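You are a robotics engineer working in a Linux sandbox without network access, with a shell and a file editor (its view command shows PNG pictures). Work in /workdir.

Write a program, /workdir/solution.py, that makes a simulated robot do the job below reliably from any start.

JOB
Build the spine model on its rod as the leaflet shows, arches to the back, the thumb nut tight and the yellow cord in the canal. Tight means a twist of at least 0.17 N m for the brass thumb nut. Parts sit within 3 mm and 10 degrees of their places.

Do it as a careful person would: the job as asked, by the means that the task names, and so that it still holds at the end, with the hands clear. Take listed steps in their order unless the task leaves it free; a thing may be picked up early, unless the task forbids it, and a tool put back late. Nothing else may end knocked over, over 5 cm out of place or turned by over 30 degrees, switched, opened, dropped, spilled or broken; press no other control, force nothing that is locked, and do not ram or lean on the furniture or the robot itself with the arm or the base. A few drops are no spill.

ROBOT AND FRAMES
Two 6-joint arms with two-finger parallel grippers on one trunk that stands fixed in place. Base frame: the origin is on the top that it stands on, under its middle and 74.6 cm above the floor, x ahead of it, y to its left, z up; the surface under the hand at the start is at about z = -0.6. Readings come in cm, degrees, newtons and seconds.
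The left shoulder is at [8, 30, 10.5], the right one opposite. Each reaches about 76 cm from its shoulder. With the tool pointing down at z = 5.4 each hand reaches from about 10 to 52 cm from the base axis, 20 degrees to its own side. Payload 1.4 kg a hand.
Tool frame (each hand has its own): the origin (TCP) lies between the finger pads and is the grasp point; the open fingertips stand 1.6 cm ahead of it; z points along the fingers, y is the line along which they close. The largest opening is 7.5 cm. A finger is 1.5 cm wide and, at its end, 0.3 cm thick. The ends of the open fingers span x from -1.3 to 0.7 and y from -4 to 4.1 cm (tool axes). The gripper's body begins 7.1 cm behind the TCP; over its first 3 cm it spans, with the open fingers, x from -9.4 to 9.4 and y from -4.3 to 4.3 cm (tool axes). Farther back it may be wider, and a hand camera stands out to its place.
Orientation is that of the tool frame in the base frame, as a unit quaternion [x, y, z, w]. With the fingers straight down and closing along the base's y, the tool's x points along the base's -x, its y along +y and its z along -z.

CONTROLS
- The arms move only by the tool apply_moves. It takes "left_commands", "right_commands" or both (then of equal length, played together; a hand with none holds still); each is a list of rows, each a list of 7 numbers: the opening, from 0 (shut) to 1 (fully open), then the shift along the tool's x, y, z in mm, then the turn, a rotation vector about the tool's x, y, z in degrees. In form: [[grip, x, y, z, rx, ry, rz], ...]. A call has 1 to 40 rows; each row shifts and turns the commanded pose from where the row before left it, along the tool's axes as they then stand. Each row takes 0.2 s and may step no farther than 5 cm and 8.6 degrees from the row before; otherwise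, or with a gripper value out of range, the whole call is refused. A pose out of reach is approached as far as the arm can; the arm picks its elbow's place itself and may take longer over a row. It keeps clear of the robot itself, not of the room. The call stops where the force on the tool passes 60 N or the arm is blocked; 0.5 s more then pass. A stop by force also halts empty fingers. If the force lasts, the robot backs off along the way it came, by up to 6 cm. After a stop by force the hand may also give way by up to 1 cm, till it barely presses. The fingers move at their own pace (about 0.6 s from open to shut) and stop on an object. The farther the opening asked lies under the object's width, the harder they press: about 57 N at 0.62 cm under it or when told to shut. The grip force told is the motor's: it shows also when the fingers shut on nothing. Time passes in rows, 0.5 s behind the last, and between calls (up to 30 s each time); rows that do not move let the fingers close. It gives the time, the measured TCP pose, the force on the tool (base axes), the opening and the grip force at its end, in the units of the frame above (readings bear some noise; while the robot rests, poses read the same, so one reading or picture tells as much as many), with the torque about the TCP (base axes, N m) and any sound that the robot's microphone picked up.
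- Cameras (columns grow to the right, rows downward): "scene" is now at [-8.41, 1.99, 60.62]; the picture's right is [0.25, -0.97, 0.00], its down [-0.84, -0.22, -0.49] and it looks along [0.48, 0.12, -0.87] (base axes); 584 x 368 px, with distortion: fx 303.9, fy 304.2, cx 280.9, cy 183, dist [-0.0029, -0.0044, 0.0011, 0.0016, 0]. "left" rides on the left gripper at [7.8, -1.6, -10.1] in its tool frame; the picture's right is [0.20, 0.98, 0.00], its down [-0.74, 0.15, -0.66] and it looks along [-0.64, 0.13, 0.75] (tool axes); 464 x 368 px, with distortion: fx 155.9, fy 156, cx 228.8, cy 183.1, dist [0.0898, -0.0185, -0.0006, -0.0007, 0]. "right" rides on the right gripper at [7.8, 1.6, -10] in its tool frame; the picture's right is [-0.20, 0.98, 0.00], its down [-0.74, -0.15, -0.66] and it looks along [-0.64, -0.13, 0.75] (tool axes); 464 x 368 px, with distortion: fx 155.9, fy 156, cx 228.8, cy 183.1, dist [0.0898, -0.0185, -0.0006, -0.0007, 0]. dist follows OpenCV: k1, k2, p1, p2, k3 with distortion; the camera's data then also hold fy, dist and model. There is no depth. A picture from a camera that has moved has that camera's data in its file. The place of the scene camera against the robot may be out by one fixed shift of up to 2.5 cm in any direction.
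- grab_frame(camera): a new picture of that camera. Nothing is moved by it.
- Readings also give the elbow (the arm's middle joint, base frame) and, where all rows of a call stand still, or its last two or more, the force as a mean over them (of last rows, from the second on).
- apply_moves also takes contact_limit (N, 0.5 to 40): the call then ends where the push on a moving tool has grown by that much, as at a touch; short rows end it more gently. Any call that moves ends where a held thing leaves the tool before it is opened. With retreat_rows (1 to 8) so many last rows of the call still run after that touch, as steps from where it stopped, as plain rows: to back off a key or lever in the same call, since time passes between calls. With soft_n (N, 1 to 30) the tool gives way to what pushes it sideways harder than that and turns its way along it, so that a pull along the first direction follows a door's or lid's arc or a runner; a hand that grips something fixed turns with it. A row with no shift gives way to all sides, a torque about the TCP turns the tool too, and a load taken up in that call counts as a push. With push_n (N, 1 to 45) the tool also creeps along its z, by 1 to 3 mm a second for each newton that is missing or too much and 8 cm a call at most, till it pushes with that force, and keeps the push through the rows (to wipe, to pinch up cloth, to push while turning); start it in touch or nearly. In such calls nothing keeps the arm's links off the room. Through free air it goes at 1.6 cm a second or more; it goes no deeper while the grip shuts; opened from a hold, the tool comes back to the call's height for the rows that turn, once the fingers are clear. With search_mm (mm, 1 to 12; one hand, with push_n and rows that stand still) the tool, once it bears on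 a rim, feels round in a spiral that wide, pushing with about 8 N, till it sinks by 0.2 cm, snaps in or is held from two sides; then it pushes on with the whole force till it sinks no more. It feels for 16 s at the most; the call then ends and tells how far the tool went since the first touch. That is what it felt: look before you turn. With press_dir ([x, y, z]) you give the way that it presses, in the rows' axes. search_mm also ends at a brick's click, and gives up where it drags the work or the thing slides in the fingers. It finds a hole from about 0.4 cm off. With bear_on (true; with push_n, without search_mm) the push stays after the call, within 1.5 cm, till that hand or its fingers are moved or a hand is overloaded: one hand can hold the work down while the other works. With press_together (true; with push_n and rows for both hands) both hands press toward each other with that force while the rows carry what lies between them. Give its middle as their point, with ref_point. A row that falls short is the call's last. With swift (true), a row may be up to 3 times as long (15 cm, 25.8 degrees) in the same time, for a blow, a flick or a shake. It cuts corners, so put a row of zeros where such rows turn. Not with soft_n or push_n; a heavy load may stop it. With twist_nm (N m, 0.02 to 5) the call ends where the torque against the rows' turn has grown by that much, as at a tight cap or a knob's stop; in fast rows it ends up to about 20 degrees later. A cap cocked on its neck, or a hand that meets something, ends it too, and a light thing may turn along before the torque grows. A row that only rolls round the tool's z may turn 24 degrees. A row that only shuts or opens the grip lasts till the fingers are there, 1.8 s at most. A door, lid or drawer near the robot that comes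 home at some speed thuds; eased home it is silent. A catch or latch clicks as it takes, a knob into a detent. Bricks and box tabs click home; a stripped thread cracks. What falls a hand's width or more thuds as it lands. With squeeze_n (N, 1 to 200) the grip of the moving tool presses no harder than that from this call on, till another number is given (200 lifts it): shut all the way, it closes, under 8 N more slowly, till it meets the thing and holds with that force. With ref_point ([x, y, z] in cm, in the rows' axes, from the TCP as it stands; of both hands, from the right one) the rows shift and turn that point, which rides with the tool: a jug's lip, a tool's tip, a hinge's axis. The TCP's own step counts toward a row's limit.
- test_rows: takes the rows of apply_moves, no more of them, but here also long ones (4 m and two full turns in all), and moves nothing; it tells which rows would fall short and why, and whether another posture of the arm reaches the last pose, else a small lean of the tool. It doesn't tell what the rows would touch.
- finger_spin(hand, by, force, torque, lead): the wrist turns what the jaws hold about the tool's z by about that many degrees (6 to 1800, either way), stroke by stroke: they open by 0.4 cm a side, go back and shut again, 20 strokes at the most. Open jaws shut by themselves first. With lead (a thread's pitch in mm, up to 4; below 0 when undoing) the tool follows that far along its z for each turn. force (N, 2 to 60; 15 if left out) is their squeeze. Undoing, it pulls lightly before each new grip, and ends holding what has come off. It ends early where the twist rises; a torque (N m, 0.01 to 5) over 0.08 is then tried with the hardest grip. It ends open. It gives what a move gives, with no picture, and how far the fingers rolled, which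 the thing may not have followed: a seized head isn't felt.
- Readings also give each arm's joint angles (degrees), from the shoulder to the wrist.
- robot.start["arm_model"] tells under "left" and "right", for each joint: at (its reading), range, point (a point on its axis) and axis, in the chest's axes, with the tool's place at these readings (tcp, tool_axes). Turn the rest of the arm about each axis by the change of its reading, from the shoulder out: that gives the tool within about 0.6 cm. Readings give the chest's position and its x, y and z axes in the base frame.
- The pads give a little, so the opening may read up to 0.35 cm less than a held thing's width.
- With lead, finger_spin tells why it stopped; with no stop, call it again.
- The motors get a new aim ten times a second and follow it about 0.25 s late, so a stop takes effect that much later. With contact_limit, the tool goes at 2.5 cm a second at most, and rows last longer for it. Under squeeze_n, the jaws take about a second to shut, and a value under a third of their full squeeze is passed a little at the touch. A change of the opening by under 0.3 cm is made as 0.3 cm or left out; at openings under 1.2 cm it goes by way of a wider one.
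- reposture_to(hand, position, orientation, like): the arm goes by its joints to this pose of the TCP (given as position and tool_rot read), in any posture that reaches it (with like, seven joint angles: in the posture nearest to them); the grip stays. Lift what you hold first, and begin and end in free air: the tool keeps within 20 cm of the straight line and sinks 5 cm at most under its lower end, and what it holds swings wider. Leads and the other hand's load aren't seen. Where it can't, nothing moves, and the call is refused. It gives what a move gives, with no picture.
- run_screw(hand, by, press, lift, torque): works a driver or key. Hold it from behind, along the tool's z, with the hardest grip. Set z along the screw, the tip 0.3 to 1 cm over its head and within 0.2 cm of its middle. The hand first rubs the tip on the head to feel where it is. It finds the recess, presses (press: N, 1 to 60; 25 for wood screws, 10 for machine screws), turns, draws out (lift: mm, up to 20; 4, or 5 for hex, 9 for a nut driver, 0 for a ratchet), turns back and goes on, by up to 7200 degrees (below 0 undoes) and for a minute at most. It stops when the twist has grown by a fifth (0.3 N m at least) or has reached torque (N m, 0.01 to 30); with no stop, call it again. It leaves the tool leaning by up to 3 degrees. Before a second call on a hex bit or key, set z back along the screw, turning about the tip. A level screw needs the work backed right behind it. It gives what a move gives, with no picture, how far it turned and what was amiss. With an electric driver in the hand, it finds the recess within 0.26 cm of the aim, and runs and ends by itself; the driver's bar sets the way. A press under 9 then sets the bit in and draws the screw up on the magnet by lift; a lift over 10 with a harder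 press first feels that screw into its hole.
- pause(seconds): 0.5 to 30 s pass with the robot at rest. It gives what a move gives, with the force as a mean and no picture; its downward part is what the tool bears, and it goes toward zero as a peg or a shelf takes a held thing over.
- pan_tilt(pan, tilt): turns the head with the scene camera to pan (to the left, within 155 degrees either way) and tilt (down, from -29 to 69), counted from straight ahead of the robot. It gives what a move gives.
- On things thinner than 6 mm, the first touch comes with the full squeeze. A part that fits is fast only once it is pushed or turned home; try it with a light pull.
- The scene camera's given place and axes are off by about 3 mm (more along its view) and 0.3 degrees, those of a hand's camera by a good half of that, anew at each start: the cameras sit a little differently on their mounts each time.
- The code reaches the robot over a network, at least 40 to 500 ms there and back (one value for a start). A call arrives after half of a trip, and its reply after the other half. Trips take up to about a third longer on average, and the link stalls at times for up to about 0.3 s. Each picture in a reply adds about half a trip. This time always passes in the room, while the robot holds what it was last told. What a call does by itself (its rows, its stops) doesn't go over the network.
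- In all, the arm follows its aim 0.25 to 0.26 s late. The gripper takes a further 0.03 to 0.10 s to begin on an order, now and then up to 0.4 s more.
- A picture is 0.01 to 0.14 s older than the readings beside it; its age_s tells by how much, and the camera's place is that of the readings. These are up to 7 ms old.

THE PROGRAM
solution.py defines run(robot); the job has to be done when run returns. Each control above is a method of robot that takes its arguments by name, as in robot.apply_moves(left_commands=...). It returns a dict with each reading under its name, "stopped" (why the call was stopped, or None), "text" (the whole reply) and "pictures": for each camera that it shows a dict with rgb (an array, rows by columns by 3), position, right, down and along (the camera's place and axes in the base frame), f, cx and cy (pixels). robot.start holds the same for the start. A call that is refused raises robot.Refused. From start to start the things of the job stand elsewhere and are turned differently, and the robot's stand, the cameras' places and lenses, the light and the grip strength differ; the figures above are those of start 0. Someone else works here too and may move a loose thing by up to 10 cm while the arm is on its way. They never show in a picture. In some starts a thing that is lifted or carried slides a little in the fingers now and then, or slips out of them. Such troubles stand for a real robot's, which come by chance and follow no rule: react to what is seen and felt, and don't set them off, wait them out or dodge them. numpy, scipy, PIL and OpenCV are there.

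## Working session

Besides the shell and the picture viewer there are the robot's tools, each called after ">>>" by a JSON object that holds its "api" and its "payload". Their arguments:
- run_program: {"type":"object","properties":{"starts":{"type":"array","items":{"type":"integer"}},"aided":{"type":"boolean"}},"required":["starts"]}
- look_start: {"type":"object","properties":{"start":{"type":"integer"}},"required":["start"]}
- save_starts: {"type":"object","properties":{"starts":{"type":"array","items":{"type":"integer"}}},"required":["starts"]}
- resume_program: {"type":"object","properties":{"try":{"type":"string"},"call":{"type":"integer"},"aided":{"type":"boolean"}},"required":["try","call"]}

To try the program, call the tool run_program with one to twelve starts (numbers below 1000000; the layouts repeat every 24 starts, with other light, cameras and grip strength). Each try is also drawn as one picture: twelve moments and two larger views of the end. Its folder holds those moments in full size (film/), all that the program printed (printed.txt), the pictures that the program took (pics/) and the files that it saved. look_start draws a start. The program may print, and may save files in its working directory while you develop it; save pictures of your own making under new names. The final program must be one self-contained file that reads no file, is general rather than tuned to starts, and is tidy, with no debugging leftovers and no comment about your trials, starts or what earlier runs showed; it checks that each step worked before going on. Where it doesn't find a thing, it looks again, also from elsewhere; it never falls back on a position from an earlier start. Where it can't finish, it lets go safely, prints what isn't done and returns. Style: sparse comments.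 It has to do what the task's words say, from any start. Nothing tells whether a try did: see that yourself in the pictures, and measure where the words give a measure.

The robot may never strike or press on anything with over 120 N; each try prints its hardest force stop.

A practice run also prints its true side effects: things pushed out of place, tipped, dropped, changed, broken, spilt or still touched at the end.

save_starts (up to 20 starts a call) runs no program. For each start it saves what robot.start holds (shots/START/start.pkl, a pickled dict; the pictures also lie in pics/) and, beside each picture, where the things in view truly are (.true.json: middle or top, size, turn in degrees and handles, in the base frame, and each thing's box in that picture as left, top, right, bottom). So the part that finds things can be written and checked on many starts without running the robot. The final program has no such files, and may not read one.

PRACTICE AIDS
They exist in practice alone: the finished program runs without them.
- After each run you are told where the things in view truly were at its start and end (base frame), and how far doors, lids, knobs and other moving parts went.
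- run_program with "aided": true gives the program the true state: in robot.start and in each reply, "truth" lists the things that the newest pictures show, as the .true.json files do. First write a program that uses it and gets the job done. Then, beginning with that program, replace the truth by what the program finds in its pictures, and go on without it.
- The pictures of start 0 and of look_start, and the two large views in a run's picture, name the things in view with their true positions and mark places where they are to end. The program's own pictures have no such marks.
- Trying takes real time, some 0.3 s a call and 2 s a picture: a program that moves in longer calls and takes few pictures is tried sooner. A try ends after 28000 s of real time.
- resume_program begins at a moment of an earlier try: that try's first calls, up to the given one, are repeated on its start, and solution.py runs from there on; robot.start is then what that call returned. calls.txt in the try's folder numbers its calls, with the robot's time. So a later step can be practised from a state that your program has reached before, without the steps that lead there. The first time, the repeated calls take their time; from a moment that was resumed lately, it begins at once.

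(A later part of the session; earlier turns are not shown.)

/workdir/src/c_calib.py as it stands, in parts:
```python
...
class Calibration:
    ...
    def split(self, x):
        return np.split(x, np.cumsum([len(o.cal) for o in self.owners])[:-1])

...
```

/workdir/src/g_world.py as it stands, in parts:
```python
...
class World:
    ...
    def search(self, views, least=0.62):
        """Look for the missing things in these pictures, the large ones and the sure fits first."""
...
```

View /workdir/v/a.png

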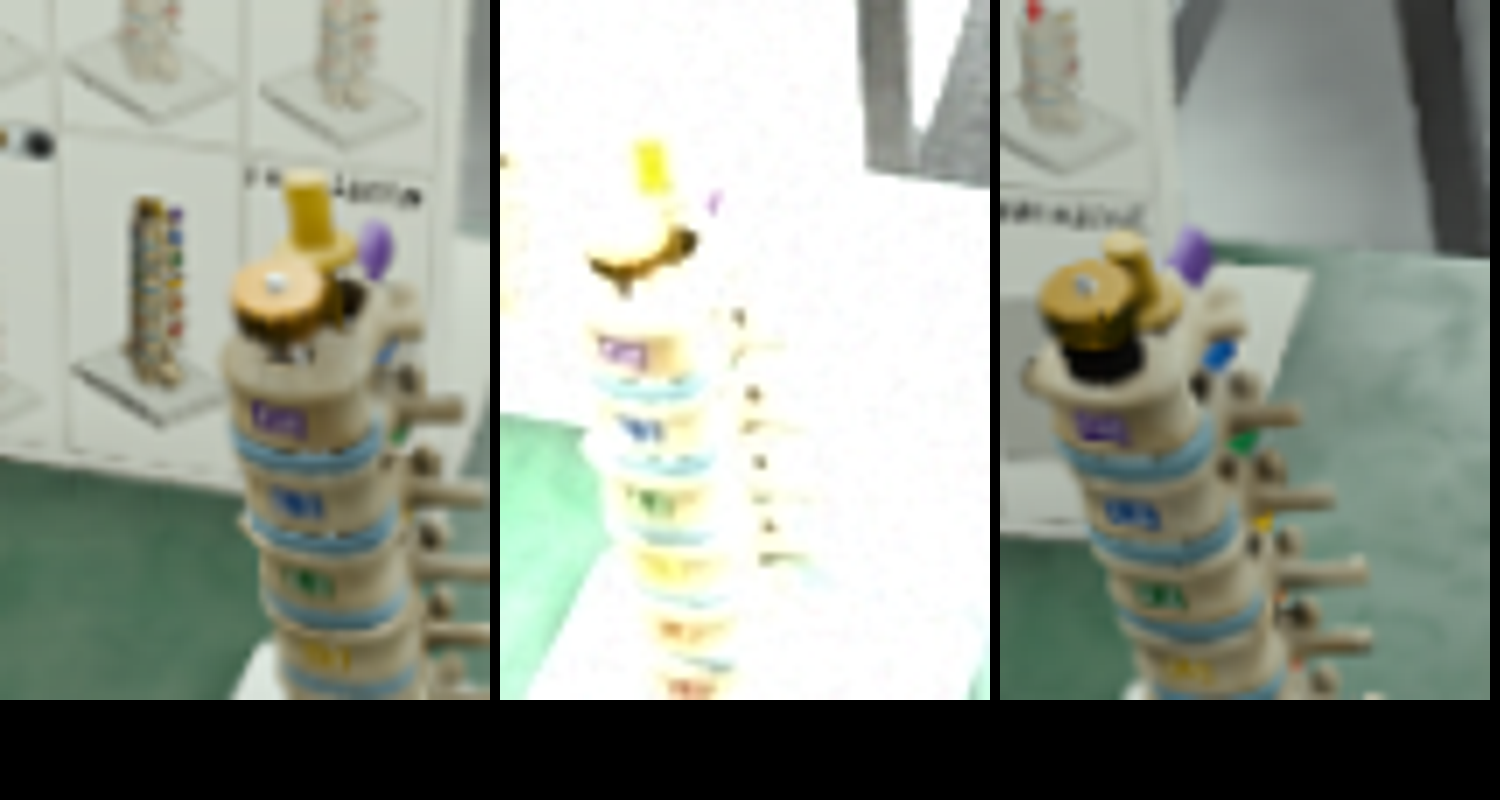

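View /workdir/v/b.png

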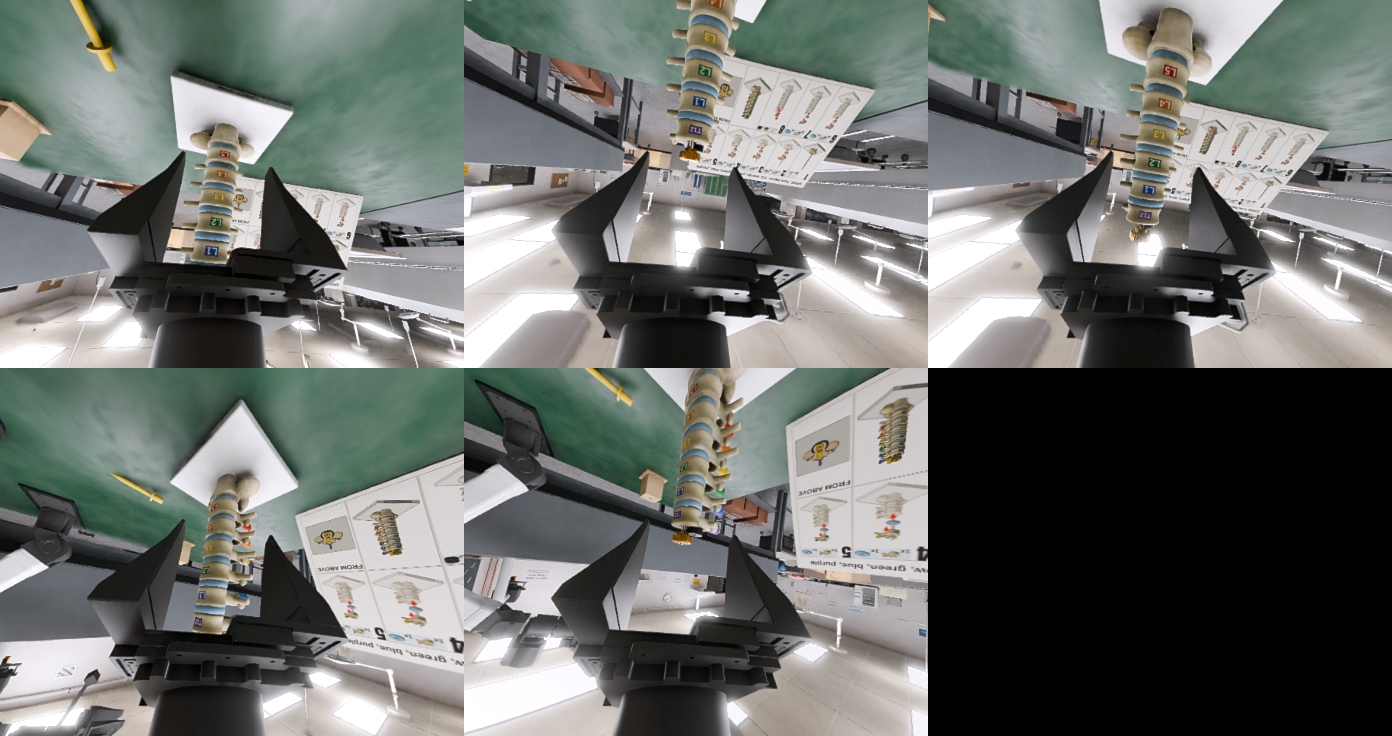

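```bash
cd /workdir; grep -vE "track" runs/066_start341/printed.txt | sed -n '/mount purple/,/tighten/p' | cut -c1-200; cat src/d_arm.py src/f_vision.py
```

```text
959 == mount purple call 488
966  look 107 purple True [14.92 27.54] [-0.53  0.  ] 55.0 0.88 (array([17.5, 29.9,  0.6]), -35.0, 0)
974  pick purple left 0 0 open 0.88 off [-0.1   0.   -0.04]
981  put [34.5 38.5] 15.0
986  look 109 purple True [34.77 38.7 ] [0.19 0.12] 15.54 0.88 (array([38.3, 39.2,  0.6]), -75.0, 0)
997  pick purple left 0 55 open 4.06 off [-0.11 -0.   -0.04]
1006   hover 3 at [-0.02 -0.06 27.76] err [-0.01  0.08 -0.06] bias [ 0.03 -0.12  0.22]
1007   probe 0.86 [-0.05  0.02 27.3 ] [-0.02 -0.07 26.44]
1010   seat [-0.05 -0.04 22.42] 22.56 [1.1, -0.6, 1.9]
1012 == mount collar call 522
1020  look 113 collar True [37.32 -0.21] [-0.11  0.11] -36.2 0.85 (array([38.3, -0.4, -0.1]), -48.0, 0)
1029  pick collar left 0 50 open 2.04 off [-0.02  0.   -0.02]
1039   hover 4 at [ 0.03  0.   27.66] err [-0.07  0.02  0.04] bias [ 0.13  0.09 -0.  ]
1040   probe -0.04 [-0.05  0.02 27.3 ] [ 0.39 -0.15 27.34]
1044   hover 2 at [-0.22  0.04 27.59] err [ 0.02 -0.03  0.11] bias [-0.07 -0.01  0.05]
1046   probe -0.04 [-0.2   0.02 27.3 ] [ 0.04 -0.17 27.34]
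1053   hover 4 at [ 0.06  0.1  27.67] err [-0.04  0.04  0.03] bias [-0.   -0.01  0.04]
1055   probe -0.02 [ 0.02  0.14 27.3 ] [ 0.4  -0.1  27.32]
1057   hover 1 at [-0.06  0.2  27.66] err [-0.07 -0.04  0.04] bias [-0.06 -0.05  0.07]
1059   probe 0.04 [-0.13  0.15 27.3 ] [ 0.35 -0.04 27.26]
1062   hover 1 at [-0.36 -0.01 27.68] err [0.02 0.03 0.02] bias [-0.05 -0.03  0.08]
1064   probe -0.07 [-0.35  0.02 27.3 ] [-0.1  -0.14 27.37]
1068   hover 2 at [-0.27  0.12 27.62] err [-0.01  0.04  0.08] bias [0.04 0.23 0.16]
1069   probe -0.04 [-0.28  0.15 27.3 ] [ 0.02  0.01 27.34]
1072   hover 1 at [ 0.    0.29 27.74] err [-0.03 -0.02 -0.04] bias [0.02 0.22 0.13]
1074   probe 0.32 [-0.03  0.27 27.3 ] [ 0.33  0.14 26.98]
1076   seat [ 0.36  0.22 24.78] 24.76 [1.4, -2.6, 4.2]
1079 == mount nut call 566
1085  look 117 nut True [39.65 -6.29] [0.   0.03] -36.2 0.79 (array([40.5, -6.4,  0.2]), 175.0, 0)
1095  pick nut left 0 50 open 2.39 off [ 0.18  0.   -0.19]
1105   hover 4 at [-0.07  0.04 27.86] err [ 0.02 -0.02 -0.16] bias [-0.01 -0.08  0.18]
1106   probe -0.09 [-0.05  0.02 27.3 ] [ 0.21 -0.12 27.39]
1109   hover 1 at [-0.25  0.06 27.58] err [ 0.05 -0.04  0.12] bias [ 0.04 -0.11  0.27]
1110   probe 0.93 [-0.2   0.02 27.3 ] [-0.28 -0.   26.37]
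1112   seat [-0.3  -0.04 26.38] 25.66 [1.4, -3.4, 4.7]
1114 == tighten call 589


def straight(start, end, step=1.5, angle=4.0):
    """Poses along a straight move, without the first."""
    shift, twist = end[0] - start[0], to_rotvec(end[1] @ start[1].T)
    t = np.linspace(0, 1, int(max(norm(shift) / step, norm(twist) / angle)) + 2)[1:, None]
    return start[0] + t * shift, from_rotvec(t * twist) @ start[1]


class Arm:
    """Drives one arm along joint paths and makes up for the friction in its joints."""

    FRICTION = np.array([0.2, 0.42, 0.4, 0.42, 0.3, 0.36])
    STIFFNESS = np.array([80, 80, 80, 10, 10, 10])
    SPAN = 7.5

    def __init__(self, robot, side):
        self.robot, self.side = robot, side
        self.chain = Chain(robot.start, side)
        self.q, self.play, self.grip, self.lost = None, 0.0, 1.0, False
        self.read(robot.start)
        self.aim = self.goal = self.q
        self.bias, self.middle = np.zeros(3), np.zeros(3)

    def read(self, reply):
        q = np.array(reply[self.side + "_joint angles"], float)[JOINTS]
        p = self.chain.nominal(q + np.eye(7, 6, -1) * 0.1)[0]
        slope = (p[1:] - p[0]) * 10
        q += slope @ np.linalg.solve(slope.T @ slope + 0.12 * np.eye(3), reply[self.side + "_position"] - p[0])
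        if self.q is not None:
            self.play = np.clip(self.play + (q[0] - self.q[0]) / 0.12, -1, 1)
        self.q, self.reply = q, reply
        self.lost |= "left the tool" in (reply.get("stopped") or "")
        self.opening = reply[self.side + "_opening"]

    def pose(self):
        return self.chain.pose(self.q, self.play)

    def target(self):
        return self.chain.pose(self.goal)

    def sync(self):
        """Make the robot's commanded pose the one that the arm stands in."""
        self.aim = self.goal = self.q
        p, rot = self.chain.nominal(self.q)
        try:
            self.read(self.robot.reposture_to(hand=self.side, position=p.tolist(),
                                              orientation=Rotation.from_matrix(rot).as_quat().tolist()))
        except self.robot.Refused:
            pass

    def rows(self, path):
        p, rot = self.chain.nominal(np.vstack([self.aim, path]))
        back = np.swapaxes(rot[:-1], 1, 2)
        return np.c_[np.full(len(back), self.grip), 10 * apply(back, np.diff(p, axis=0)), to_rotvec(back @ rot[1:])]

    def send(self, path, **options):
        rows = self.rows(path)
        pieces = np.maximum(norm(rows[:, 1:4]) / 48, norm(rows[:, 4:]) / 8.3).astype(int) + 1
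        path = np.vstack([np.linspace(a, b, n + 1)[1:] for a, b, n in zip([self.aim, *path], path, pieces)])
        for first in range(0, len(path), 40):
            part = path[first:first + 40]
            self.read(self.robot.apply_moves(**{self.side + "_commands": self.rows(part).tolist()}, **options))
            self.aim = part[-1]
            short = any(words in self.reply["text"] for words in ("out of reach", "would meet"))
            if short or self.reply["stopped"]:
                why = self.reply["stopped"] or "fell short"
                self.sync()
                raise (Knock if "force" in why or "blocked" in why else Trouble)(f"the {self.side} arm stopped: {why}")

    def follow(self, path, **options):
        lead = self.FRICTION * np.clip(np.diff(np.vstack([self.q, path]), axis=0) / 0.1, -1, 1)
        self.goal = path[-1]
        self.send(path + lead, **options)

    def line(self, p, rot=None, step=1.5, **options):
        start = self.target()
        path = self.chain.joints(*straight(start, (p, start[1] if rot is None else rot), step))
        if self.chain.room(path).min() < 0:
            raise Trouble("out of the arm's reach")
        self.follow(path, **options)

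    def sweep(self, corners):
        """The postures, one for each row, from where the arm is through these corners."""
        path = [self.goal]
        for corner in corners:
            p, rot = self.chain.nominal(np.linspace(path[-1], corner, 21))
            turns = to_rotvec(rot[1:] @ np.swapaxes(rot[:-1], 1, 2))
            count = 20 * max(norm(np.diff(p, axis=0)).max() / 4.2, norm(turns).max() / 7.5)
            path += list(np.linspace(path[-1], corner, int(count) + 2)[1:])

    def shift(self, by, step=1.5):
        self.line(self.target()[0] + by, step=step)

    def lower(self, q):
        """Come down into a posture, with a stop just above it to take out the error."""
        path = self.chain.raised(q, [3.0, 1.8, 1.0, 0.4, 0.0])
        self.follow(path[:3])
        self.follow(path[3:] + np.clip(path[2] - self.q, -1.2, 1.2))

    def sink(self, z):
        """Nudge the tool down to this height where friction has left it above."""
        for _ in range(2):
            high = self.pose()[0][2] - z
            if high > 0.12:
                self.follow(self.chain.raised(self.goal, [-min(high, 0.4)]))
        if self.pose()[0][2] > z + 0.6:
            raise Trouble("the hand does not get down to the part")

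    def rise(self, height):
        self.follow(self.chain.raised(self.goal, height * np.array([0.15, 0.4, 0.7, 1.0])))

    def hover(self, point, rot, offset, tolerance):
        """Bring the tool's point offset onto point, repeating one approach from above till it lands well."""
        for _ in range(5):
            path = self.chain.joints(point - rot @ offset + self.bias + np.outer([1.5, 0.8, 0.3, 0], UP), rot)
            path[0] -= [0.5, 0, 0, 0, 0.8, 0.8]
            self.follow(path)
            error = point - self.carried(offset)
            self.bias = np.clip(self.bias + 0.8 * error, -0.7, 0.7)
            if norm(error * [1, 1, 0.4]) < tolerance:
                break

    def bear(self, q, point, force, torque):
        """Go to a posture while the hand, held fast, exerts this force at point and this torque."""
        p, rot = self.chain.pose(q + np.eye(7, 6, -1))
        axes = to_rotvec(rot[1:] @ rot[0].T)
        levers = (np.degrees(p[1:] - p[0]) + np.cross(axes, point - p[0])) / 100
        self.follow([q + np.degrees((levers @ force + axes @ torque) / self.STIFFNESS)])
        self.goal = q

    def carried(self, offset):
        p, rot = self.pose()
        return p + rot @ offset

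    def jaws(self, width, **options):
        self.grip, self.lost = min(width / self.SPAN, 1.0), False
        self.send(self.aim[None], **options)

    def view(self):
        picture = self.robot.grab_frame(camera=self.side)["pictures"][self.side]
        return View(picture, self.chain, self.q, self.play, self.opening)


# brightness, red against green, yellow against blue
OPPONENT = np.array([[0.33, 0.34, 0.33], [1.0, -1.0, 0.0], [0.35, 0.35, -0.7]], np.float32).T


def fill(image, corners, value):
    hull = cv2.convexHull(np.rint(np.clip(corners, -3000, 3000) * 16).astype(np.int32))
    cv2.fillConvexPoly(image, hull, value, shift=4)


def block_solid(x, y, yaw, a, b, radius, top):
    rim = oval(2, 2, 0) * (radius + 0.2 + 0.06 * b) + np.clip(oval(3.2, 3.2, 0), -1, 1) * [a, b, 0]
    return np.vstack([rim @ turn(2, yaw).T + [x, y, z] for z in np.linspace(0, top, 6)])


def open_pixels(view, things):
    """Where the picture is hidden neither by the robot nor by these things."""
    mask = np.ones(view.rgb.shape[:2], np.uint8)
    solids = [block_solid(*b) for b in view.robot[0]] + [blob(ball[3], ball[:3]) for ball in view.robot[1]]
    for thing in things:
        if thing.kind == "cord":
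            solids += [thing.placed(blob(0.15, *points[::4])) for points, _ in thing.shape.solids]
        else:
            solids += [block_solid(*b) for b in thing.blocks()]
    for points in solids:
        ahead = unit(points - view.p) @ view.rot[:, 2] > 0.3
        if ahead.sum() > 2:
            fill(mask, view.project(points[ahead]), 0)
    return mask & gripper_free(view)


def overhead(view, mask, centre, half, cell):
    """The picture redrawn on the level plane through centre, with where it is valid."""
    steps = np.arange(-half, half + 1) * cell
    points = centre + vec(steps, steps[:, None], 0)
    pixels = view.project(points).astype(np.float32)
    blur = max(0.4 * cell * view.matrix[0, 0] / norm(centre - view.p), 0.3)
    image = cv2.remap(cv2.GaussianBlur(view.rgb, (0, 0), blur), pixels, None, cv2.INTER_LINEAR)
    valid = cv2.remap(mask, pixels, None, cv2.INTER_NEAREST) * ((points - view.p) @ view.rot[:, 2] > 1)
    return image.astype(np.float32), valid.astype(np.float32), points


def paint(shape, yaw, eye, half, cell, pixel):
    """How much of each cell of the plane of its top each paint of the shape covers, seen from eye."""
    size, count = 2 * half + 1, len(shape.colours)
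    labels = np.zeros((3 * size, 3 * size), np.uint8)
    for points, label in shape.solids:
        rays = points @ turn(2, yaw).T - eye
        flat = eye[:2] + rays[:, :2] * (shape.height - eye[2]) / np.minimum(rays[:, 2:], -1)
        fill(labels, 3 * (flat / cell + half) + 1, label)
    cover = np.array([cv2.resize((labels == k).astype(np.float32), (size, size), interpolation=cv2.INTER_AREA)
                      for k in range(count)])
    near = cv2.distanceTransform((cover[1:].sum(0) < 0.5).astype(np.uint8), cv2.DIST_L2, 3)
    cover = ndimage.gaussian_filter(cover, (0, *[max(0.6 * pixel / cell, 0.4)] * 2))
    return cover * (near <= rim_width(shape, cell) / cell)


def rim_width(shape, cell):
    return max(0.5 + 0.06 * shape.width, 3 * cell)


def summit(values):
    """Where a parabola through three values peaks, counted from the middle one."""
    if len(values) < 3:
        return 0.0
    return (values[2] - values[0]) / max(4 * values[1] - 2 * values[0] - 2 * values[2], 1e-9)


def match(view, mask, guess, radius, yaws, cell):
    """The best fit of a thing within radius of the guess, by correlation with its painted likeness."""
    shape, eye = guess.shape, view.p - guess.p
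    pixel = norm(eye) / view.matrix[0, 0]
    rise = shape.points[:, 2] - shape.height
    spread = norm(shape.points[:, :2]) * (eye[2] - shape.height) + abs(rise) * norm(eye[:2])
    half = int((min((spread / np.maximum(eye[2] - shape.points[:, 2], 1)).max(), 4 * shape.radius)
                + rim_width(shape, cell)) / cell) + 1
    reach = int(radius / cell) + 1
    image, valid, _ = overhead(view, mask, guess.p + shape.height * UP, half + reach, cell)
    if valid.sum() < 20:
        return Thing(guess.kind, guess.p, guess.yaw)
    colours = shape.colours if guess.colours is None else guess.colours
    covers = np.array([paint(shape, yaw, eye, half, cell, pixel) for yaw in yaws])
    support = covers.sum(1, keepdims=True)
    channels = OPPONENT * [0.4 if guess.kind == "cord" else 1, 1, 1]
    model = np.einsum("nkyx,kc->ncyx", covers, ((colours - colours[TABLE]) @ channels).astype(np.float32))
    seen = np.moveaxis((image - colours[TABLE]) @ channels, -1, 0)[None].astype(np.float32) * valid
    power = (model ** 2).sum(1, keepdims=True) / np.maximum(support, 1e-3)
    size = [fft.next_fast_len(len(valid), True)] * 2
    seen, seen2, there, model, model2, inside = (fft.rfft2(a, size) for a in (
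        seen, (seen ** 2).sum(1, keepdims=True), valid[None, None], model, power, support))

    def total(product):
        return fft.irfft2(product, size)[..., :2 * reach + 1, :2 * reach + 1]

    count = np.maximum(total(there * inside.conj())[:, 0], 1)
    seen_sum, model_sum = total(seen * inside.conj()), total(there * model.conj())
    shared = total((seen * model.conj()).sum(1)) - (seen_sum * model_sum).sum(1) / count
    seen_power = total(seen2 * inside.conj())[:, 0] - (seen_sum ** 2).sum(1) / count + 40 * count
    model_power = abs(total(there * model2.conj())[:, 0])
    shown = np.minimum(count / (support.sum((2, 3))[..., None] + 1), model_power / (power.sum((2, 3))[..., None] + 1))
    model_power += 20 * count - (model_sum ** 2).sum(1) / count
    score = shared / np.sqrt(abs(seen_power * model_power)) * np.clip(shown * 2.5 - 0.25, 0, shown ** 0.25)
    k, row, col = np.unravel_index(score.argmax(), score.shape)
    shift = vec(col + summit(score[k, row, col - 1:col + 2]) - reach, row + summit(score[k, row - 1:row + 2, col]) - reach, 0)
    yaw = np.interp(k + summit(score[k - 1:k + 2].max((1, 2), initial=-1)), range(len(yaws)), yaws)
    window = np.s_[row:row + 2 * half + 1, col:col + 2 * half + 1]
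    cover = (covers[k] * valid[window]).reshape(len(colours), -1)
    unseen = np.where(np.arange(len(colours))[:, None] == TIP, BONE, colours)
    colours = np.linalg.solve(cover @ cover.T + 0.1 * np.eye(len(colours)),
                              cover @ image[window].reshape(-1, 3) + 0.1 * unseen)
    return Thing(guess.kind, guess.p + shift * cell, yaw, score[k, row, col], colours)


def contrast(thing, palette):
    """1 where its upper faces stand out from the table as in the palette, less where they are faint."""
    seen, known = ((c[TOP:TIP:EXTRA - TOP] - c[TABLE]) @ OPPONENT for c in (thing.colours, palette))
    return np.clip(((seen * known).sum(1) + 100) / ((known * known).sum(1) + 200) * 2, 0, 1).min()


def tinted(thing):
    """1 where a disc is bluish, the collar plain and a vertebra's tip of one of the six colours; else less."""
    blue = np.log(np.maximum(thing.colours, 1) + 8) @ [-1, 0, 1]
    if thing.kind == "disc":
        return np.interp(blue[TOP], (-0.06, 0.02), (0.85, 1))
    if thing.kind == "collar":
        return np.interp(abs(blue[TOP] - blue[TABLE] + 0.04), (0.1, 0.25), (1, 0.8))
    if family(thing.kind) != "vertebra":
        return 1
    seen, known = ((c - thing.colours[TABLE]) @ OPPONENT[:, 1:] for c in (thing.colours[TIP], list(TIPS.values())))
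    along = unit(known) @ seen
    return np.interp((along * unit(known).dot(unit(seen + 1e-6)) ** 8 / norm(known)).max(), (0.2, 0.5), (0.82, 1))


def locate(view, mask, guess, radius, swing=180):
    """Find a thing near the guess and up to swing degrees from its yaw, first roughly, then finely."""
    shape = guess.shape
    pixel = norm(view.p - guess.p) / view.matrix[0, 0]
    swing, step = min(swing, shape.period / 2), 15 if guess.kind == "disc" else 8
    rough = max(0.2, shape.radius / 25)
    yaws = guess.yaw + step * np.arange(-(swing // step), swing // step + 1)
    palettes = [np.vstack([table, top, shape.colours[SIDE:]])
                for table in (shape.colours[TABLE], GLARE) for top in (shape.colours[TOP], *SHEENS.get(guess.kind, ()))]
    first = found = strongest(match(view, mask, Thing(guess.kind, guess.p, colours=c), radius, yaws, rough) for c in palettes)
    if first.score > 0.3:
        for cell, step in ((max(rough / 2, 0.7 * pixel), step / 2.5), (max(rough / 3, 0.6 * pixel), step / 4)):
            found = match(view, mask, found, 1.5 * rough, found.yaw + step * np.arange(-1, 2)[::1 if shape.period else 3], cell)
        found.score = (first.score + found.score) / 2 - HANDICAP.get(guess.kind, 0)
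        found.score *= max(contrast(found, c) for c in palettes) * tinted(found)
    return found


def identify(view, mask, guess, radius):
    """Find a part that may be turned any way; a vertebra is tried as each of the six."""
    kinds = TIPS if family(guess.kind) == "vertebra" else [guess.kind]
    return strongest(locate(view, mask, Thing(kind, guess.p, guess.yaw), radius) for kind in kinds)


def rod_place(views, guess, yaw, low, high, radius=None):
    """The place near the guess where both edges of the bar, or of a round piece, show most sharply in all views."""
    steps, heights = np.arange(-0.9, 0.91, 0.02), np.linspace(low, high, 60)
    shifts = vec(steps, steps[:, None], 0)
    across = np.arange(-2.2, 2.21, 0.02)
    votes = 0
    for view in views:
        side = heading(bearing(guess - view.p) + 90)
        pixels = view.project(guess + across[:, None] * side + heights[:, None, None] * UP).astype(np.float32)
        strip = cv2.remap(view.rgb.astype(np.float32), pixels, None, cv2.INTER_CUBIC)
        rows = cv2.remap(gripper_free(view), pixels, None, cv2.INTER_NEAREST)[:, 40:-40].all(1)
        edges = np.sqrt(norm(ndimage.gaussian_filter1d(strip, 2, axis=1, order=1)))[rows].sum(0) / (rows.sum() + 10)
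        half = radius or abs(side @ turn(2, yaw)) @ [0.275, 0.425, 0]
        votes = votes + np.sqrt(np.interp(shifts @ side - half, across, edges) * np.interp(shifts @ side + half, across, edges))
    return guess + shifts.reshape(-1, 3)[(cv2.GaussianBlur(votes, (0, 0), 1.5) / (2 + norm(shifts) ** 2)).argmax()]


def finger_middle(views):
    """Where the middle between the open fingers lies along the tool's y, as the hand's camera sees it."""
    poses = [(v, *v.owner.pose(v.q, v.play)) for v in views]
    image = np.mean([v.rgb for v in views], (0, 3), np.float32)
    edge, shifts = np.linspace([(-0.6, 0, 1.3)], [(-2.0, 0, -0.2)], 20), np.arange(-0.6, 0.61, 0.02)
    found = []
    for side in (-1, 1):
        points = edge + vec(0, side * Arm.SPAN / 2 + shifts, 0)
        pixels = np.mean([v.project(p + points @ rot.T) for v, p, rot in poses], 0)
        strip = cv2.remap(image, pixels.astype(np.float32), None, cv2.INTER_CUBIC).mean(0)
        found.append(shifts[np.argmin(side * ndimage.gaussian_filter1d(strip, 2, order=1))])
    return np.clip(np.mean(found), -0.25, 0.25)
```

```bash
cd /workdir && python3 - <<'E'
import glob,re,numpy as np
R=[]
for f in sorted(glob.glob('runs/06[0-6]_*/printed.txt')+glob.glob('runs/05[0-8]_*/printed.txt')):
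    kind=None;P=[];op=None
    for l in open(f):
        m=re.search(r'== (mount (\w+)|tighten|lay)',l)
        if m:kind=m.group(2);P=[]
        m=re.search(r'pick \w+ \w+ \S+ \S+ open (\S+)',l)
        if m:op=float(m.group(1));P=[]
        m=re.search(r'probe (\S+) \[(.*?)\] \[(.*?)\]',l)
        if m and kind:P.append([float(m.group(1))]+[float(x) for x in m.group(3).split()][:2])
        if ' seat ' in l and P:
            R.append((kind,f[5:17].replace('start',''),op,P));P=[]
print('partial depths')
for k,f,op,P in R:
    d=[(i,p) for i,p in enumerate(P) if .2<p[0]<.7]
    if d and '339' not in f:print(k,f,op,len(P),d)
c=np.array([(op,len(P),P[-1][1]) for k,f,op,P in R if k=='collar'])
print(len(c));print(sorted((a,int(b),x) for a,b,x in c.tolist()))
print('nut',sorted((op,len(P)) for k,f,op,P in R if k=='nut' and f>'060'))
E
```

```text
partial depths
nut 051_111 2.39 1 [(0, [0.69, 0.01, 0.02])]
disc 054_200 4.33 1 [(0, [0.66, -0.06, -0.07])]
disc 054_200 4.33 1 [(0, [0.34, -0.11, 0.02])]
purple 054_200 4.03 1 [(0, [0.65, -0.01, -0.07])]
nut 054_200 2.2 8 [(7, [0.32, -0.22, -0.0])]
red 054_202 5.04 1 [(0, [0.39, 0.22, -0.17])]
yellow 054_202 4.63 1 [(0, [0.61, 0.21, -0.14])]
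blue 054_202 4.25 1 [(0, [0.5, 0.28, -0.04])]
collar 054_202 2.09 1 [(0, [0.33, 0.21, -0.03])]
blue 054_204 4.25 1 [(0, [0.62, 0.22, -0.1])]
orange 054_206 4.83 1 [(0, [0.59, 0.16, 0.03])]
yellow 054_206 4.64 1 [(0, [0.44, 0.1, -0.02])]
disc 054_206 4.33 1 [(0, [0.58, 0.16, 0.12])]
red 058_202 5.04 3 [(0, [0.21, 0.14, -0.23])]
yellow 058_202 4.66 1 [(0, [0.56, 0.18, 0.03])]
collar 058_202 2.09 1 [(0, [0.34, 0.15, -0.04])]
red 058_209 5.06 1 [(0, [0.54, 0.18, -0.2])]
purple 058_209 4.07 2 [(0, [0.44, 0.04, 0.02])]
green 058_214 4.44 1 [(0, [0.6, 0.2, -0.02])]
disc 058_214 4.33 2 [(0, [0.28, 0.09, 0.11])]
red 058_215 5.02 1 [(0, [0.61, 0.19, -0.13])]
blue 058_215 4.22 1 [(0, [0.42, 0.19, 0.01])]
disc 058_219 4.3 1 [(0, [0.55, -0.23, 0.13])]
blue 058_220 4.25 1 [(0, [0.32, 0.13, 0.02])]
disc 058_220 4.3 1 [(0, [0.54, 0.03, 0.07])]
blue 058_221 4.24 1 [(0, [0.66, 0.1, -0.17])]
purple 058_221 4.03 1 [(0, [0.64, 0.1, 0.02])]
purple 058_222 4.04 1 [(0, [0.69, 0.06, -0.01])]
red 058_223 5.02 1 [(0, [0.64, 0.02, 0.0])]
green 058_223 4.45 1 [(0, [0.69, 0.11, 0.04])]
disc 058_223 4.32 1 [(0, [0.59, -0.21, -0.0])]
red 058_225 5.0 1 [(0, [0.66, 0.07, 0.06])]
orange 058_225 4.82 1 [(0, [0.63, 0.1, -0.08])]
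yellow 058_225 4.61 1 [(0, [0.66, 0.1, -0.01])]
green 058_225 4.43 2 [(0, [0.22, 0.17, 0.12]), (1, [0.42, 0.02, -0.11])]
disc 058_225 4.32 1 [(0, [0.32, -0.03, 0.06])]
disc 058_227 4.34 3 [(0, [0.28, -0.05, -0.19])]
disc 060_230 4.29 1 [(0, [0.57, -0.14, -0.06])]
disc 060_230 4.29 1 [(0, [0.61, 0.07, 0.07])]
disc 060_234 4.3 1 [(0, [0.64, 0.15, 0.1])]
orange 060_234 4.83 3 [(0, [0.22, 0.26, 0.22])]
yellow 060_234 4.62 1 [(0, [0.35, 0.17, 0.18])]
disc 060_234 4.3 1 [(0, [0.34, -0.09, -0.04])]
green 060_234 4.44 1 [(0, [0.68, 0.13, 0.14])]
disc 060_234 4.3 2 [(0, [0.38, -0.05, -0.07])]
blue 060_234 4.23 1 [(0, [0.58, 0.08, 0.08])]
disc 060_234 4.3 1 [(0, [0.67, -0.03, -0.01])]
disc 060_244 4.3 1 [(0, [0.37, -0.13, -0.01])]
yellow 060_250 4.64 1 [(0, [0.62, 0.09, -0.14])]
disc 060_250 4.29 2 [(1, [0.6, -0.11, -0.08])]
disc 060_252 4.32 1 [(0, [0.6, -0.16, 0.19])]
green 060_252 4.43 1 [(0, [0.63, 0.26, 0.09])]
blue 060_253 4.26 1 [(0, [0.42, 0.26, -0.23])]
red 060_262 5.03 1 [(0, [0.67, 0.09, 0.04])]
yellow 060_262 4.62 1 [(0, [0.63, 0.16, -0.11])]
blue 060_262 4.25 1 [(0, [0.56, 0.17, -0.12])]
disc 060_263 4.32 1 [(0, [0.68, 0.0, 0.01])]
blue 060_263 4.22 1 [(0, [0.64, 0.16, -0.12])]
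purple 060_263 4.03 1 [(0, [0.62, 0.17, -0.09])]
yellow 060_274 4.63 1 [(0, [0.65, 0.17, -0.05])]
yellow 060_278 4.64 1 [(0, [0.69, 0.02, 0.1])]
green 060_278 4.45 1 [(0, [0.62, 0.13, -0.01])]
nut 060_278 2.22 3 [(2, [0.69, -0.21, -0.06])]
disc 061_268 4.32 2 [(0, [0.23, -0.03, 0.13])]
orange 061_282 4.84 4 [(0, [0.29, -0.01, 0.08]), (2, [0.4, 0.16, -0.12])]
collar 061_282 1.94 4 [(3, [0.56, -0.1, 0.11])]
nut 061_282 2.23 1 [(0, [0.68, 0.02, 0.06])]
disc 061_286 4.32 1 [(0, [0.49, -0.06, 0.11])]
red 061_286 5.04 1 [(0, [0.67, -0.05, 0.09])]
disc 061_287 4.32 3 [(0, [0.32, -0.1, 0.07])]
nut 061_287 2.38 2 [(1, [0.44, -0.05, 0.02])]
disc 061_291 4.33 2 [(0, [0.27, -0.04, 0.14])]
disc 061_292 4.3 1 [(0, [0.43, -0.14, 0.03])]
orange 061_295 4.84 1 [(0, [0.55, 0.1, -0.04])]
blue 061_295 4.24 1 [(0, [0.36, 0.2, 0.06])]
disc 061_295 4.32 1 [(0, [0.66, 0.19, 0.02])]
orange 061_298 4.83 2 [(0, [0.23, -0.0, -0.0])]
green 061_298 4.45 1 [(0, [0.66, 0.02, -0.02])]
blue 061_302 4.25 2 [(0, [0.27, -0.02, -0.2])]
disc 061_310 4.33 2 [(1, [0.64, -0.21, -0.02])]
disc 061_310 4.33 3 [(0, [0.25, -0.11, 0.17])]
disc 061_310 4.33 3 [(0, [0.23, -0.09, -0.0])]
green 066_315 4.43 1 [(0, [0.39, 0.25, -0.11])]
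blue 066_315 4.24 1 [(0, [0.34, 0.14, -0.01])]
purple 066_315 4.05 1 [(0, [0.37, 0.23, -0.24])]
collar 066_315 2.11 1 [(0, [0.47, 0.23, -0.02])]
nut 066_315 2.4 1 [(0, [0.35, 0.11, 0.01])]
disc 066_341 4.33 1 [(0, [0.56, -0.16, 0.06])]
blue 066_341 4.24 1 [(0, [0.41, -0.1, 0.12])]
collar 066_341 2.04 7 [(6, [0.32, 0.33, 0.14])]
44
[(1.93, 1, -0.11), (1.93, 2, -0.13), (1.94, 1, -0.08), (1.94, 4, -0.1), (1.95, 1, -0.14), (1.95, 1, -0.09), (1.95, 1, 0.02), (1.96, 1, -0.04), (1.96, 2, 0.05), (1.97, 2, -0.14), (1.97, 7, -0.22), (1.98, 2, -0.2), (1.98, 5, -0.36), (1.98, 8, -0.47), (1.99, 9, -0.46), (2.0, 1, 0.03), (2.0, 1, 0.05), (2.0, 1, 0.06), (2.03, 1, -0.04), (2.03, 2, -0.26), (2.03, 2, 0.01), (2.04, 1, -0.06), (2.04, 3, -0.23), (2.04, 7, 0.33), (2.05, 1, -0.02), (2.05, 1, -0.01), (2.07, 1, -0.03), (2.07, 1, 0.03), (2.08, 1, -0.06), (2.08, 1, -0.01), (2.08, 1, 0.07), (2.08, 1, 0.16), (2.08, 2, -0.27), (2.08, 2, -0.2), (2.09, 1, -0.05), (2.09, 1, 0.06), (2.09, 1, 0.15), (2.09, 1, 0.21), (2.09, 2, -0.17), (2.09, 2, -0.15), (2.1, 1, 0.05), (2.1, 2, -0.14), (2.11, 1, 0.23), (2.11, 11, -0.54)]
nut [(2.21, 1), (2.22, 1), (2.22, 3), (2.23, 1), (2.23, 6), (2.24, 2), (2.25, 2), (2.26, 1), (2.32, 6), (2.35, 1), (2.35, 2), (2.35, 5), (2.37, 1), (2.37, 2), (2.38, 1), (2.38, 1), (2.38, 1), (2.38, 1), (2.38, 2), (2.38, 2), (2.38, 5), (2.39, 1), (2.39, 2), (2.4, 1), (2.4, 1), (2.4, 2), (2.41, 17)]
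```

```bash
cd /workdir && cat src/e_shapes.py | sed -n 1,144p; cat tools/w.py
```

```text
TABLE, TOP, SIDE, HOLE, EXTRA, TIP, UNKNOWN = range(7)
BONE = np.array([205, 192, 168])
TIPS = {"red": (185, 60, 35), "orange": (195, 105, 30), "yellow": (195, 155, 40),
        "green": (40, 130, 70), "blue": (40, 100, 185), "purple": (125, 75, 165)}
# width, depth and height of the body, and the span of the side processes
VERTEBRAE = {"red": (5.03, 3.6, 2.55, 8.6), "orange": (4.84, 3.5, 2.52, 8.8), "yellow": (4.64, 3.35, 2.46, 9.3),
             "green": (4.44, 3.2, 2.4, 8.4), "blue": (4.24, 3.1, 2.35, 7.6), "purple": (4.05, 2.95, 2.2, 5.6)}
CANAL = 2.7
PLATE_TOP, SACRUM_TOP, BAR_TOP, ROD_TOP = 1.6, 5.6, 24.35, 27.3
CORD_SLOPE = 9.0


def oval(depth, width, z, power=2.0, x=0.0):
    ray = heading(np.arange(0, 360, 9.0))
    return ray / (abs(ray) ** power).sum(1, keepdims=True) ** (1 / power) * [depth / 2, width / 2, 0] + [x, 0, z]


def prism(depth, width, low, high, power=2.0, x=0.0, paints=(SIDE, TOP)):
    top = oval(depth, width, high, power, x)
    return [(np.vstack([top, oval(depth, width, low, power, x)]), paints[0]), (top, paints[1])]


def blob(radius, *centres):
    ball = unit(np.array([v for v in itertools.product((-1.0, 0, 1), repeat=3) if any(v)]))
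    return np.vstack([radius * ball + centre for centre in centres])


class Shape:
    """A thing as convex solids in painting order; x points to its back, the origin lies under its hole."""

    def __init__(self, solids, colours, blocks, width=0.0, height=0.0, period=360):
        self.solids, self.blocks = solids, np.array(blocks, float)
        self.colours = np.array([(80, 100, 85), *colours], float)
        self.width, self.height, self.period = width, height, period
        self.points = np.vstack([points for points, _ in solids])
        self.radius = norm(self.points[:, :2]).max()


def vertebra(width, depth, height, span, tip, inverted=False):
    z = height / 2
    knob, spine = (-0.55, z + 0.5) if inverted else (0.4, z)
    half = [(0.42, 0.6, [(1.2, 1.25, 0.9), (3.4, 1.2, 0.8)]), (0.36, 0.9, [(3.5, 1.1, 0.7), (4.15, 0, 0.7)]),
            (0.45, 0.1, [(3.9, 1.95, knob), (3.9, 1.95, knob + 0.5)]),
            (0.38, 0.1, [(2.7, 1.5, 0.55), (3.1, span / 2 - 0.45, 0.55)])]
    arch = [(blob(r, *np.multiply(ridge, [1, y, 1]) + z * UP), drop) for r, drop, ridge in half for y in (-1, 1)]
    side, top = prism(depth, width, 0, height, 2.4)
    solids = [side, (oval(2, 2, 0.4, x=CANAL), SIDE), *[(np.vstack([p, p - drop * UP]), SIDE) for p, drop in arch],
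              (blob(0.42, (4.7, 0, -0.2), (4.7, 0, 0.3), (6.7, 0, -0.2), (6.7, 0, 0.1)) + spine * UP, TIP),
              *[(p, EXTRA) for p, _ in arch], top, (oval(0.72, 1.02, height, 20), HOLE)]
    blocks = [block((0, 0), height, half=(0.2, (width - depth) / 2 + 0.2), radius=depth / 2 - 0.2),
              block((3.3, 0), z + 1.2, half=(0.4, 1.7), radius=0.7),
              block((2.95, 0), z + 0.9, half=(0, span / 2 - 0.5), radius=0.5),
              block((5.6, 0), z + 0.6, half=(1.2, 0), radius=0.45)]
    return Shape(solids, [BONE, BONE * 0.45, BONE * 0.25, BONE * 0.92, tip], blocks, width, height)


def ring(depth, width, height, hole, colours):
    flat = depth < width
    solids = prism(depth, width, 0, height, 2.4 if flat else 2) + [(oval(*hole, height, 20 if flat else 2), HOLE)]
    blocks = [block((0, 0), height, half=(0, (width - depth) / 2), radius=depth / 2)]
    return Shape(solids, colours, blocks, width, height, 180 if flat else 0)


def cord():
    """It lies on its flange and its tip; x points to the tip and the origin lies under the flange."""
    def piece(*rings):
        return np.vstack([oval(size, size, along) for along, size in rings])

    flange, shaft, knob = piece((-0.15, 2.4), (0.15, 2.4)), piece((0.2, 1.1), (5.5, 0.95), (7.0, 0.25)), piece((-2.15, 1.25), (-0.2, 1.25))
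    lit = [(points[-points[:, 0] > 0.6 * abs(points[:, 1])], TOP) for points in (shaft, knob)]
    solids = [(points @ turn(1, 90 + CORD_SLOPE).T + 1.2 * UP, label) for points, label in [(shaft, SIDE), (knob, SIDE), (flange, HOLE), *lit]]
    blocks = [block((3.4, 0), 1.5, half=(3.2, 0), radius=0.5), block((0, 0), 2.4, half=(0, 0.9), radius=0.3),
              block((-0.8, 0), 2.2, half=(0.7, 0), radius=0.7)]
    return Shape(solids, [(190, 170, 100), (110, 90, 40), (130, 105, 45)], blocks, 1.3, 1.2)


def stand():
    wings = [(blob(1.7, (0.6, y * 2.2, 3.6), (0.8, y * 4.0, 3.7)), EXTRA) for y in (-1, 1)]
    solids = (prism(15, 17, 0, PLATE_TOP, 60, 1.25) + wings + [(blob(1.6, (3.0, 0, 3.6)), EXTRA)]
              + [(np.vstack([oval(3.1, 3.8, PLATE_TOP), oval(3.8, 5.2, SACRUM_TOP, 2.4)]), HOLE),
                 (oval(3.8, 5.2, SACRUM_TOP, 2.4), TIP)])
    blocks = [block((1.25, 0), PLATE_TOP, half=(7.5, 8.5)), block((1.5, 0), SACRUM_TOP, half=(1.5, 3.6), radius=2.1),
              block((0, 0), ROD_TOP, radius=0.5)]
    return Shape(solids, [(215, 215, 215), (120, 120, 120), BONE * 0.7, BONE * 0.85, BONE], blocks, 17, PLATE_TOP)


def holder():
    solids = prism(8, 8, 0, 0.5, 60) + prism(6, 6, 0.5, 7.8, 60) + [(oval(1.3, 1.3, 7.8), HOLE)]
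    blocks = [block((0, 0), 0.5, half=(4, 4)), block((0, 0), 7.8, half=(3, 3))]
    return Shape(solids, [(205, 175, 140), (130, 100, 60), (50, 35, 20)], blocks, 8, 4, 90)


def leaflet():
    def board(half, low, high):
        return np.array([(0.573 * z - 9.7, y, z) for z in (low, high) for y in (-half, half)])

    levels = (0, 2, 4, 6.5, 9.5, 13, 17, 21.5, 26.5)
    steps = [block((0.286 * low, 0), high, half=(9.7 - 0.286 * low, 21)) for low, high in zip(levels, levels[1:])]
    solids = [(board(21, 0, 8), TOP), (board(19.5, 1.5, 12), UNKNOWN), (board(26, 7, 12), UNKNOWN)]
    return Shape(solids, [(190, 188, 182)], steps, 42, 0)


SHAPES = {name: vertebra(*size, TIPS[name]) for name, size in VERTEBRAE.items()}
SHAPES.update({"inverted " + name: vertebra(*size, TIPS[name], True) for name, size in VERTEBRAE.items()})
SHAPES.update(
    vertebra=vertebra(4.55, 3.3, 2.45, 8.0, (130, 110, 85)), cord=cord(), stand=stand(), holder=holder(),
    disc=ring(3.1, 4.35, 0.78, (0.75, 1.12), [(170, 195, 220), (85, 110, 135), (40, 55, 65)]),
    collar=ring(2.2, 2.2, 0.9, (0.65, 0.65), [(65, 65, 65), (15, 15, 15), (5, 5, 5)]),
    nut=ring(2.4, 2.4, 1.4, (0.6, 0.6), [(190, 150, 80), (55, 45, 15), (50, 30, 5)]), leaflet=leaflet())
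# the colours that a top and the table take under a lamp's sheen
SHEENS, GLARE = {"collar": [(92, 92, 92)]}, (145, 150, 145)
# how much more readily than a vertebra a shape fits a picture
HANDICAP = {"disc": 0.06, "nut": 0.09, "collar": 0.06, "cord": 0.05}


def family(kind):
    return "vertebra" if kind in TIPS else kind


def strongest(things):
    return max(things, key=lambda thing: thing.score)


class Thing:
    """A shape at a place on the table, with how well it matched the picture."""

    gauged = None

    def __init__(self, kind, p, yaw=0.0, score=0.0, colours=None):
        self.kind, self.p, self.yaw, self.score, self.colours = kind, np.array(p, float), yaw, score, colours

    @property
    def shape(self):
        return SHAPES[self.kind]

    def placed(self, points):
        return points @ turn(2, self.yaw).T + self.p

    def blocks(self):
        blocks = self.shape.blocks.copy()
        blocks[:, :2] = blocks[:, :2] @ turn(2, self.yaw)[:2, :2].T + self.p[:2]
        return list(blocks + [0, 0, self.yaw, 0, 0, 0, self.p[2]])
import sys,pickle,json,glob,os,time
for _f in sorted(glob.glob('/workdir/src/[a-w]_*.py')):exec(compile(open(_f).read(),_f,'exec'))
np.set_printoptions(suppress=True,precision=2,linewidth=170)
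def mont(ims,cols,out='v/a.png'):
    H=max(i.shape[0] for i in ims);W=max(i.shape[1] for i in ims)
    M=np.zeros(((len(ims)+cols-1)//cols*H,cols*W,3),np.uint8)
    for k,i in enumerate(ims):
        if i.ndim==2:i=np.dstack([i]*3)
        M[k//cols*H:k//cols*H+i.shape[0],k%cols*W:k%cols*W+i.shape[1]]=i
    cv2.imwrite(out,M[:,:,::-1])
def warp(cam,P,img=None):
    uv=cam.project(P).astype(np.float32);return cv2.remap(cam.rgb if img is None else img,uv[...,0],uv[...,1],cv2.INTER_CUBIC)
def ld(f):return pickle.load(open(f,'rb'))
def thing(t):
    n=t['name'];k=next((k for k in ('holder','stand','leaflet','disc','collar','nut','cord',*TIPS) if k in n.split()),None);c=vec(*t['centre'][:2],0);y=t['yaw']+90
    if k is None or k=='stand' and 'spine' not in n:return None
    if k in TIPS:c=c-heading(y)*(t['size'][1]-VERTEBRAE[k][1])/2
    if k=='stand':c=c-heading(y)*1.25
    if k=='cord':c=c-heading(y)*2.4
    return Thing(k,c,y)
def draw(v,things,s=2,col=(255,0,255),im=None):
    im=cv2.resize(v.rgb,None,fx=s,fy=s,interpolation=cv2.INTER_CUBIC) if im is None else im
    for t in things:
        for pts,l in t.shape.solids:
            uv=(v.project(pts@turn(2,t.yaw).T+t.p)+.5)*s-.5;cv2.polylines(im,[cv2.convexHull((uv*16).astype(np.int32))],True,col,1,cv2.LINE_AA,4)
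    return im
def crop(v,t,size=300,others=()):
    uv=v.project(t.shape.points@turn(2,t.yaw).T+t.p);c=(uv.min(0)+uv.max(0))/2;s=min(size/(np.ptp(uv,axis=0).max()*1.15+6),8)
    im=cv2.getRectSubPix(draw(v,[t,*others],s),(size,size),tuple(map(float,(c+.5)*s)));cv2.putText(im,'%s %.2f'%(t.kind,t.score),(2,12),0,.45,(255,255,0));return im
def load_run(name,call=None):
    d=sorted(glob.glob(f'/workdir/runs/*{name}'))[-1];D=ld(d+'/D.pkl')
    ch={s:Chain(D['start'],s) for s in('left','right')};ch['scene']=Head()
    Ss=sorted(glob.glob(d+'/S*.pkl'),key=lambda f:int(os.path.basename(f)[1:-4]));S=ld(d+f'/S{call}.pkl' if call else Ss[0]) if Ss else None
    if S:
        for k,c in zip(('left','right','scene'),S['cals']):ch[k].cal=c
    V=[]
    for p in D['pics']:
        v=View(dict(p['pic'],rgb=cv2.imdecode(p['pic']['rgb'],1)),ch[p['side']],p['q'],p['play'],p['opening']);v.t=p['t'];v.side=p['side']
        balls=np.vstack([np.c_[Body(ch[s],7.5).centres(q),Body(ch[s],7.5).radii] for s,q in zip(('left','right'),p['qs']) if s!=p['side']])
        v.robot=frame_blocks(ch['left'],12.0),balls*[1,1,1,1.25];V.append(v)
    W=World.__new__(World);W.knocks=[]
    if S:
        W.middle,W.yaw,W.refuted,W.things=S['middle'],S['yaw'],[],[]
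        for t in S['things']:x=Thing.__new__(Thing);x.__dict__.update(t);W.things.append(x)
    return D,V,W,ch
def job(name,call=None):
    D,V,W,ch=load_run(name,call)
    class R:start=D['start'];Refused=Exception
    j=Builder(R);j.calibration.adopt(np.concatenate([ch[k].cal for k in('left','right','scene')]));j.world=W;j.builder=j.arms[0];j.D,j.V=D,V
    for v in V:v.owner=dict(zip(('left','right','scene'),j.calibration.owners))[v.side]
    for a in j.arms:a.q=a.aim=a.goal=PARK
    return j
def scatter(P,title,w=380,h=280):
    im=np.full((h,w,3),255,np.uint8);xy=np.array([p[:2] for p in P],float);lo,hi=xy.min(0),xy.max(0)
    f=lambda x,y:(int(35+(x-lo[0])/(hi[0]-lo[0])*(w-45)),int(h-20-(y-lo[1])/(hi[1]-lo[1])*(h-40)))
    for a in(0,1):
        st=10**np.floor(np.log10((hi[a]-lo[a])/1.6))
        for t in np.arange(np.ceil(lo[a]/st),hi[a]/st)*st:
            p,q=(f(t,lo[1]),f(t,hi[1])) if a==0 else (f(lo[0],t),f(hi[0],t));cv2.line(im,p,q,(225,225,225));cv2.putText(im,f'{t:.2g}',(p[0]-10,h-5) if a==0 else (0,p[1]+4),0,.35,(0,0,0))
    for p in P:cv2.circle(im,f(*p[:2]),2 if len(p)<4 or p[3] else 3,p[2],-1 if len(p)<4 or p[3] else 1)
    cv2.putText(im,title,(40,12),0,.45,(0,0,0));return im
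def pic(f):
    d=json.load(open(f[:-4]+'.json'));d['rgb']=cv2.imread(f)[:,:,::-1].copy();return d
_ST=None
def survey_views(d):
    global _ST
    _ST=_ST or ld('/workdir/shots/0/start.pkl')
    ch=[Chain(_ST,s) for s in('left','right')];balls=np.vstack([np.c_[Body(c,7.5).centres(PARK),Body(c,7.5).radii] for c in ch]);h=Head();V=[]
    for f in sorted(glob.glob(d+'/pics/*_scene.png'))[1:4]:
        v=View(pic(f),h);v.robot=frame_blocks(ch[0],12.0),balls*[1,1,1,1.25];V.append(v)
    return V
```

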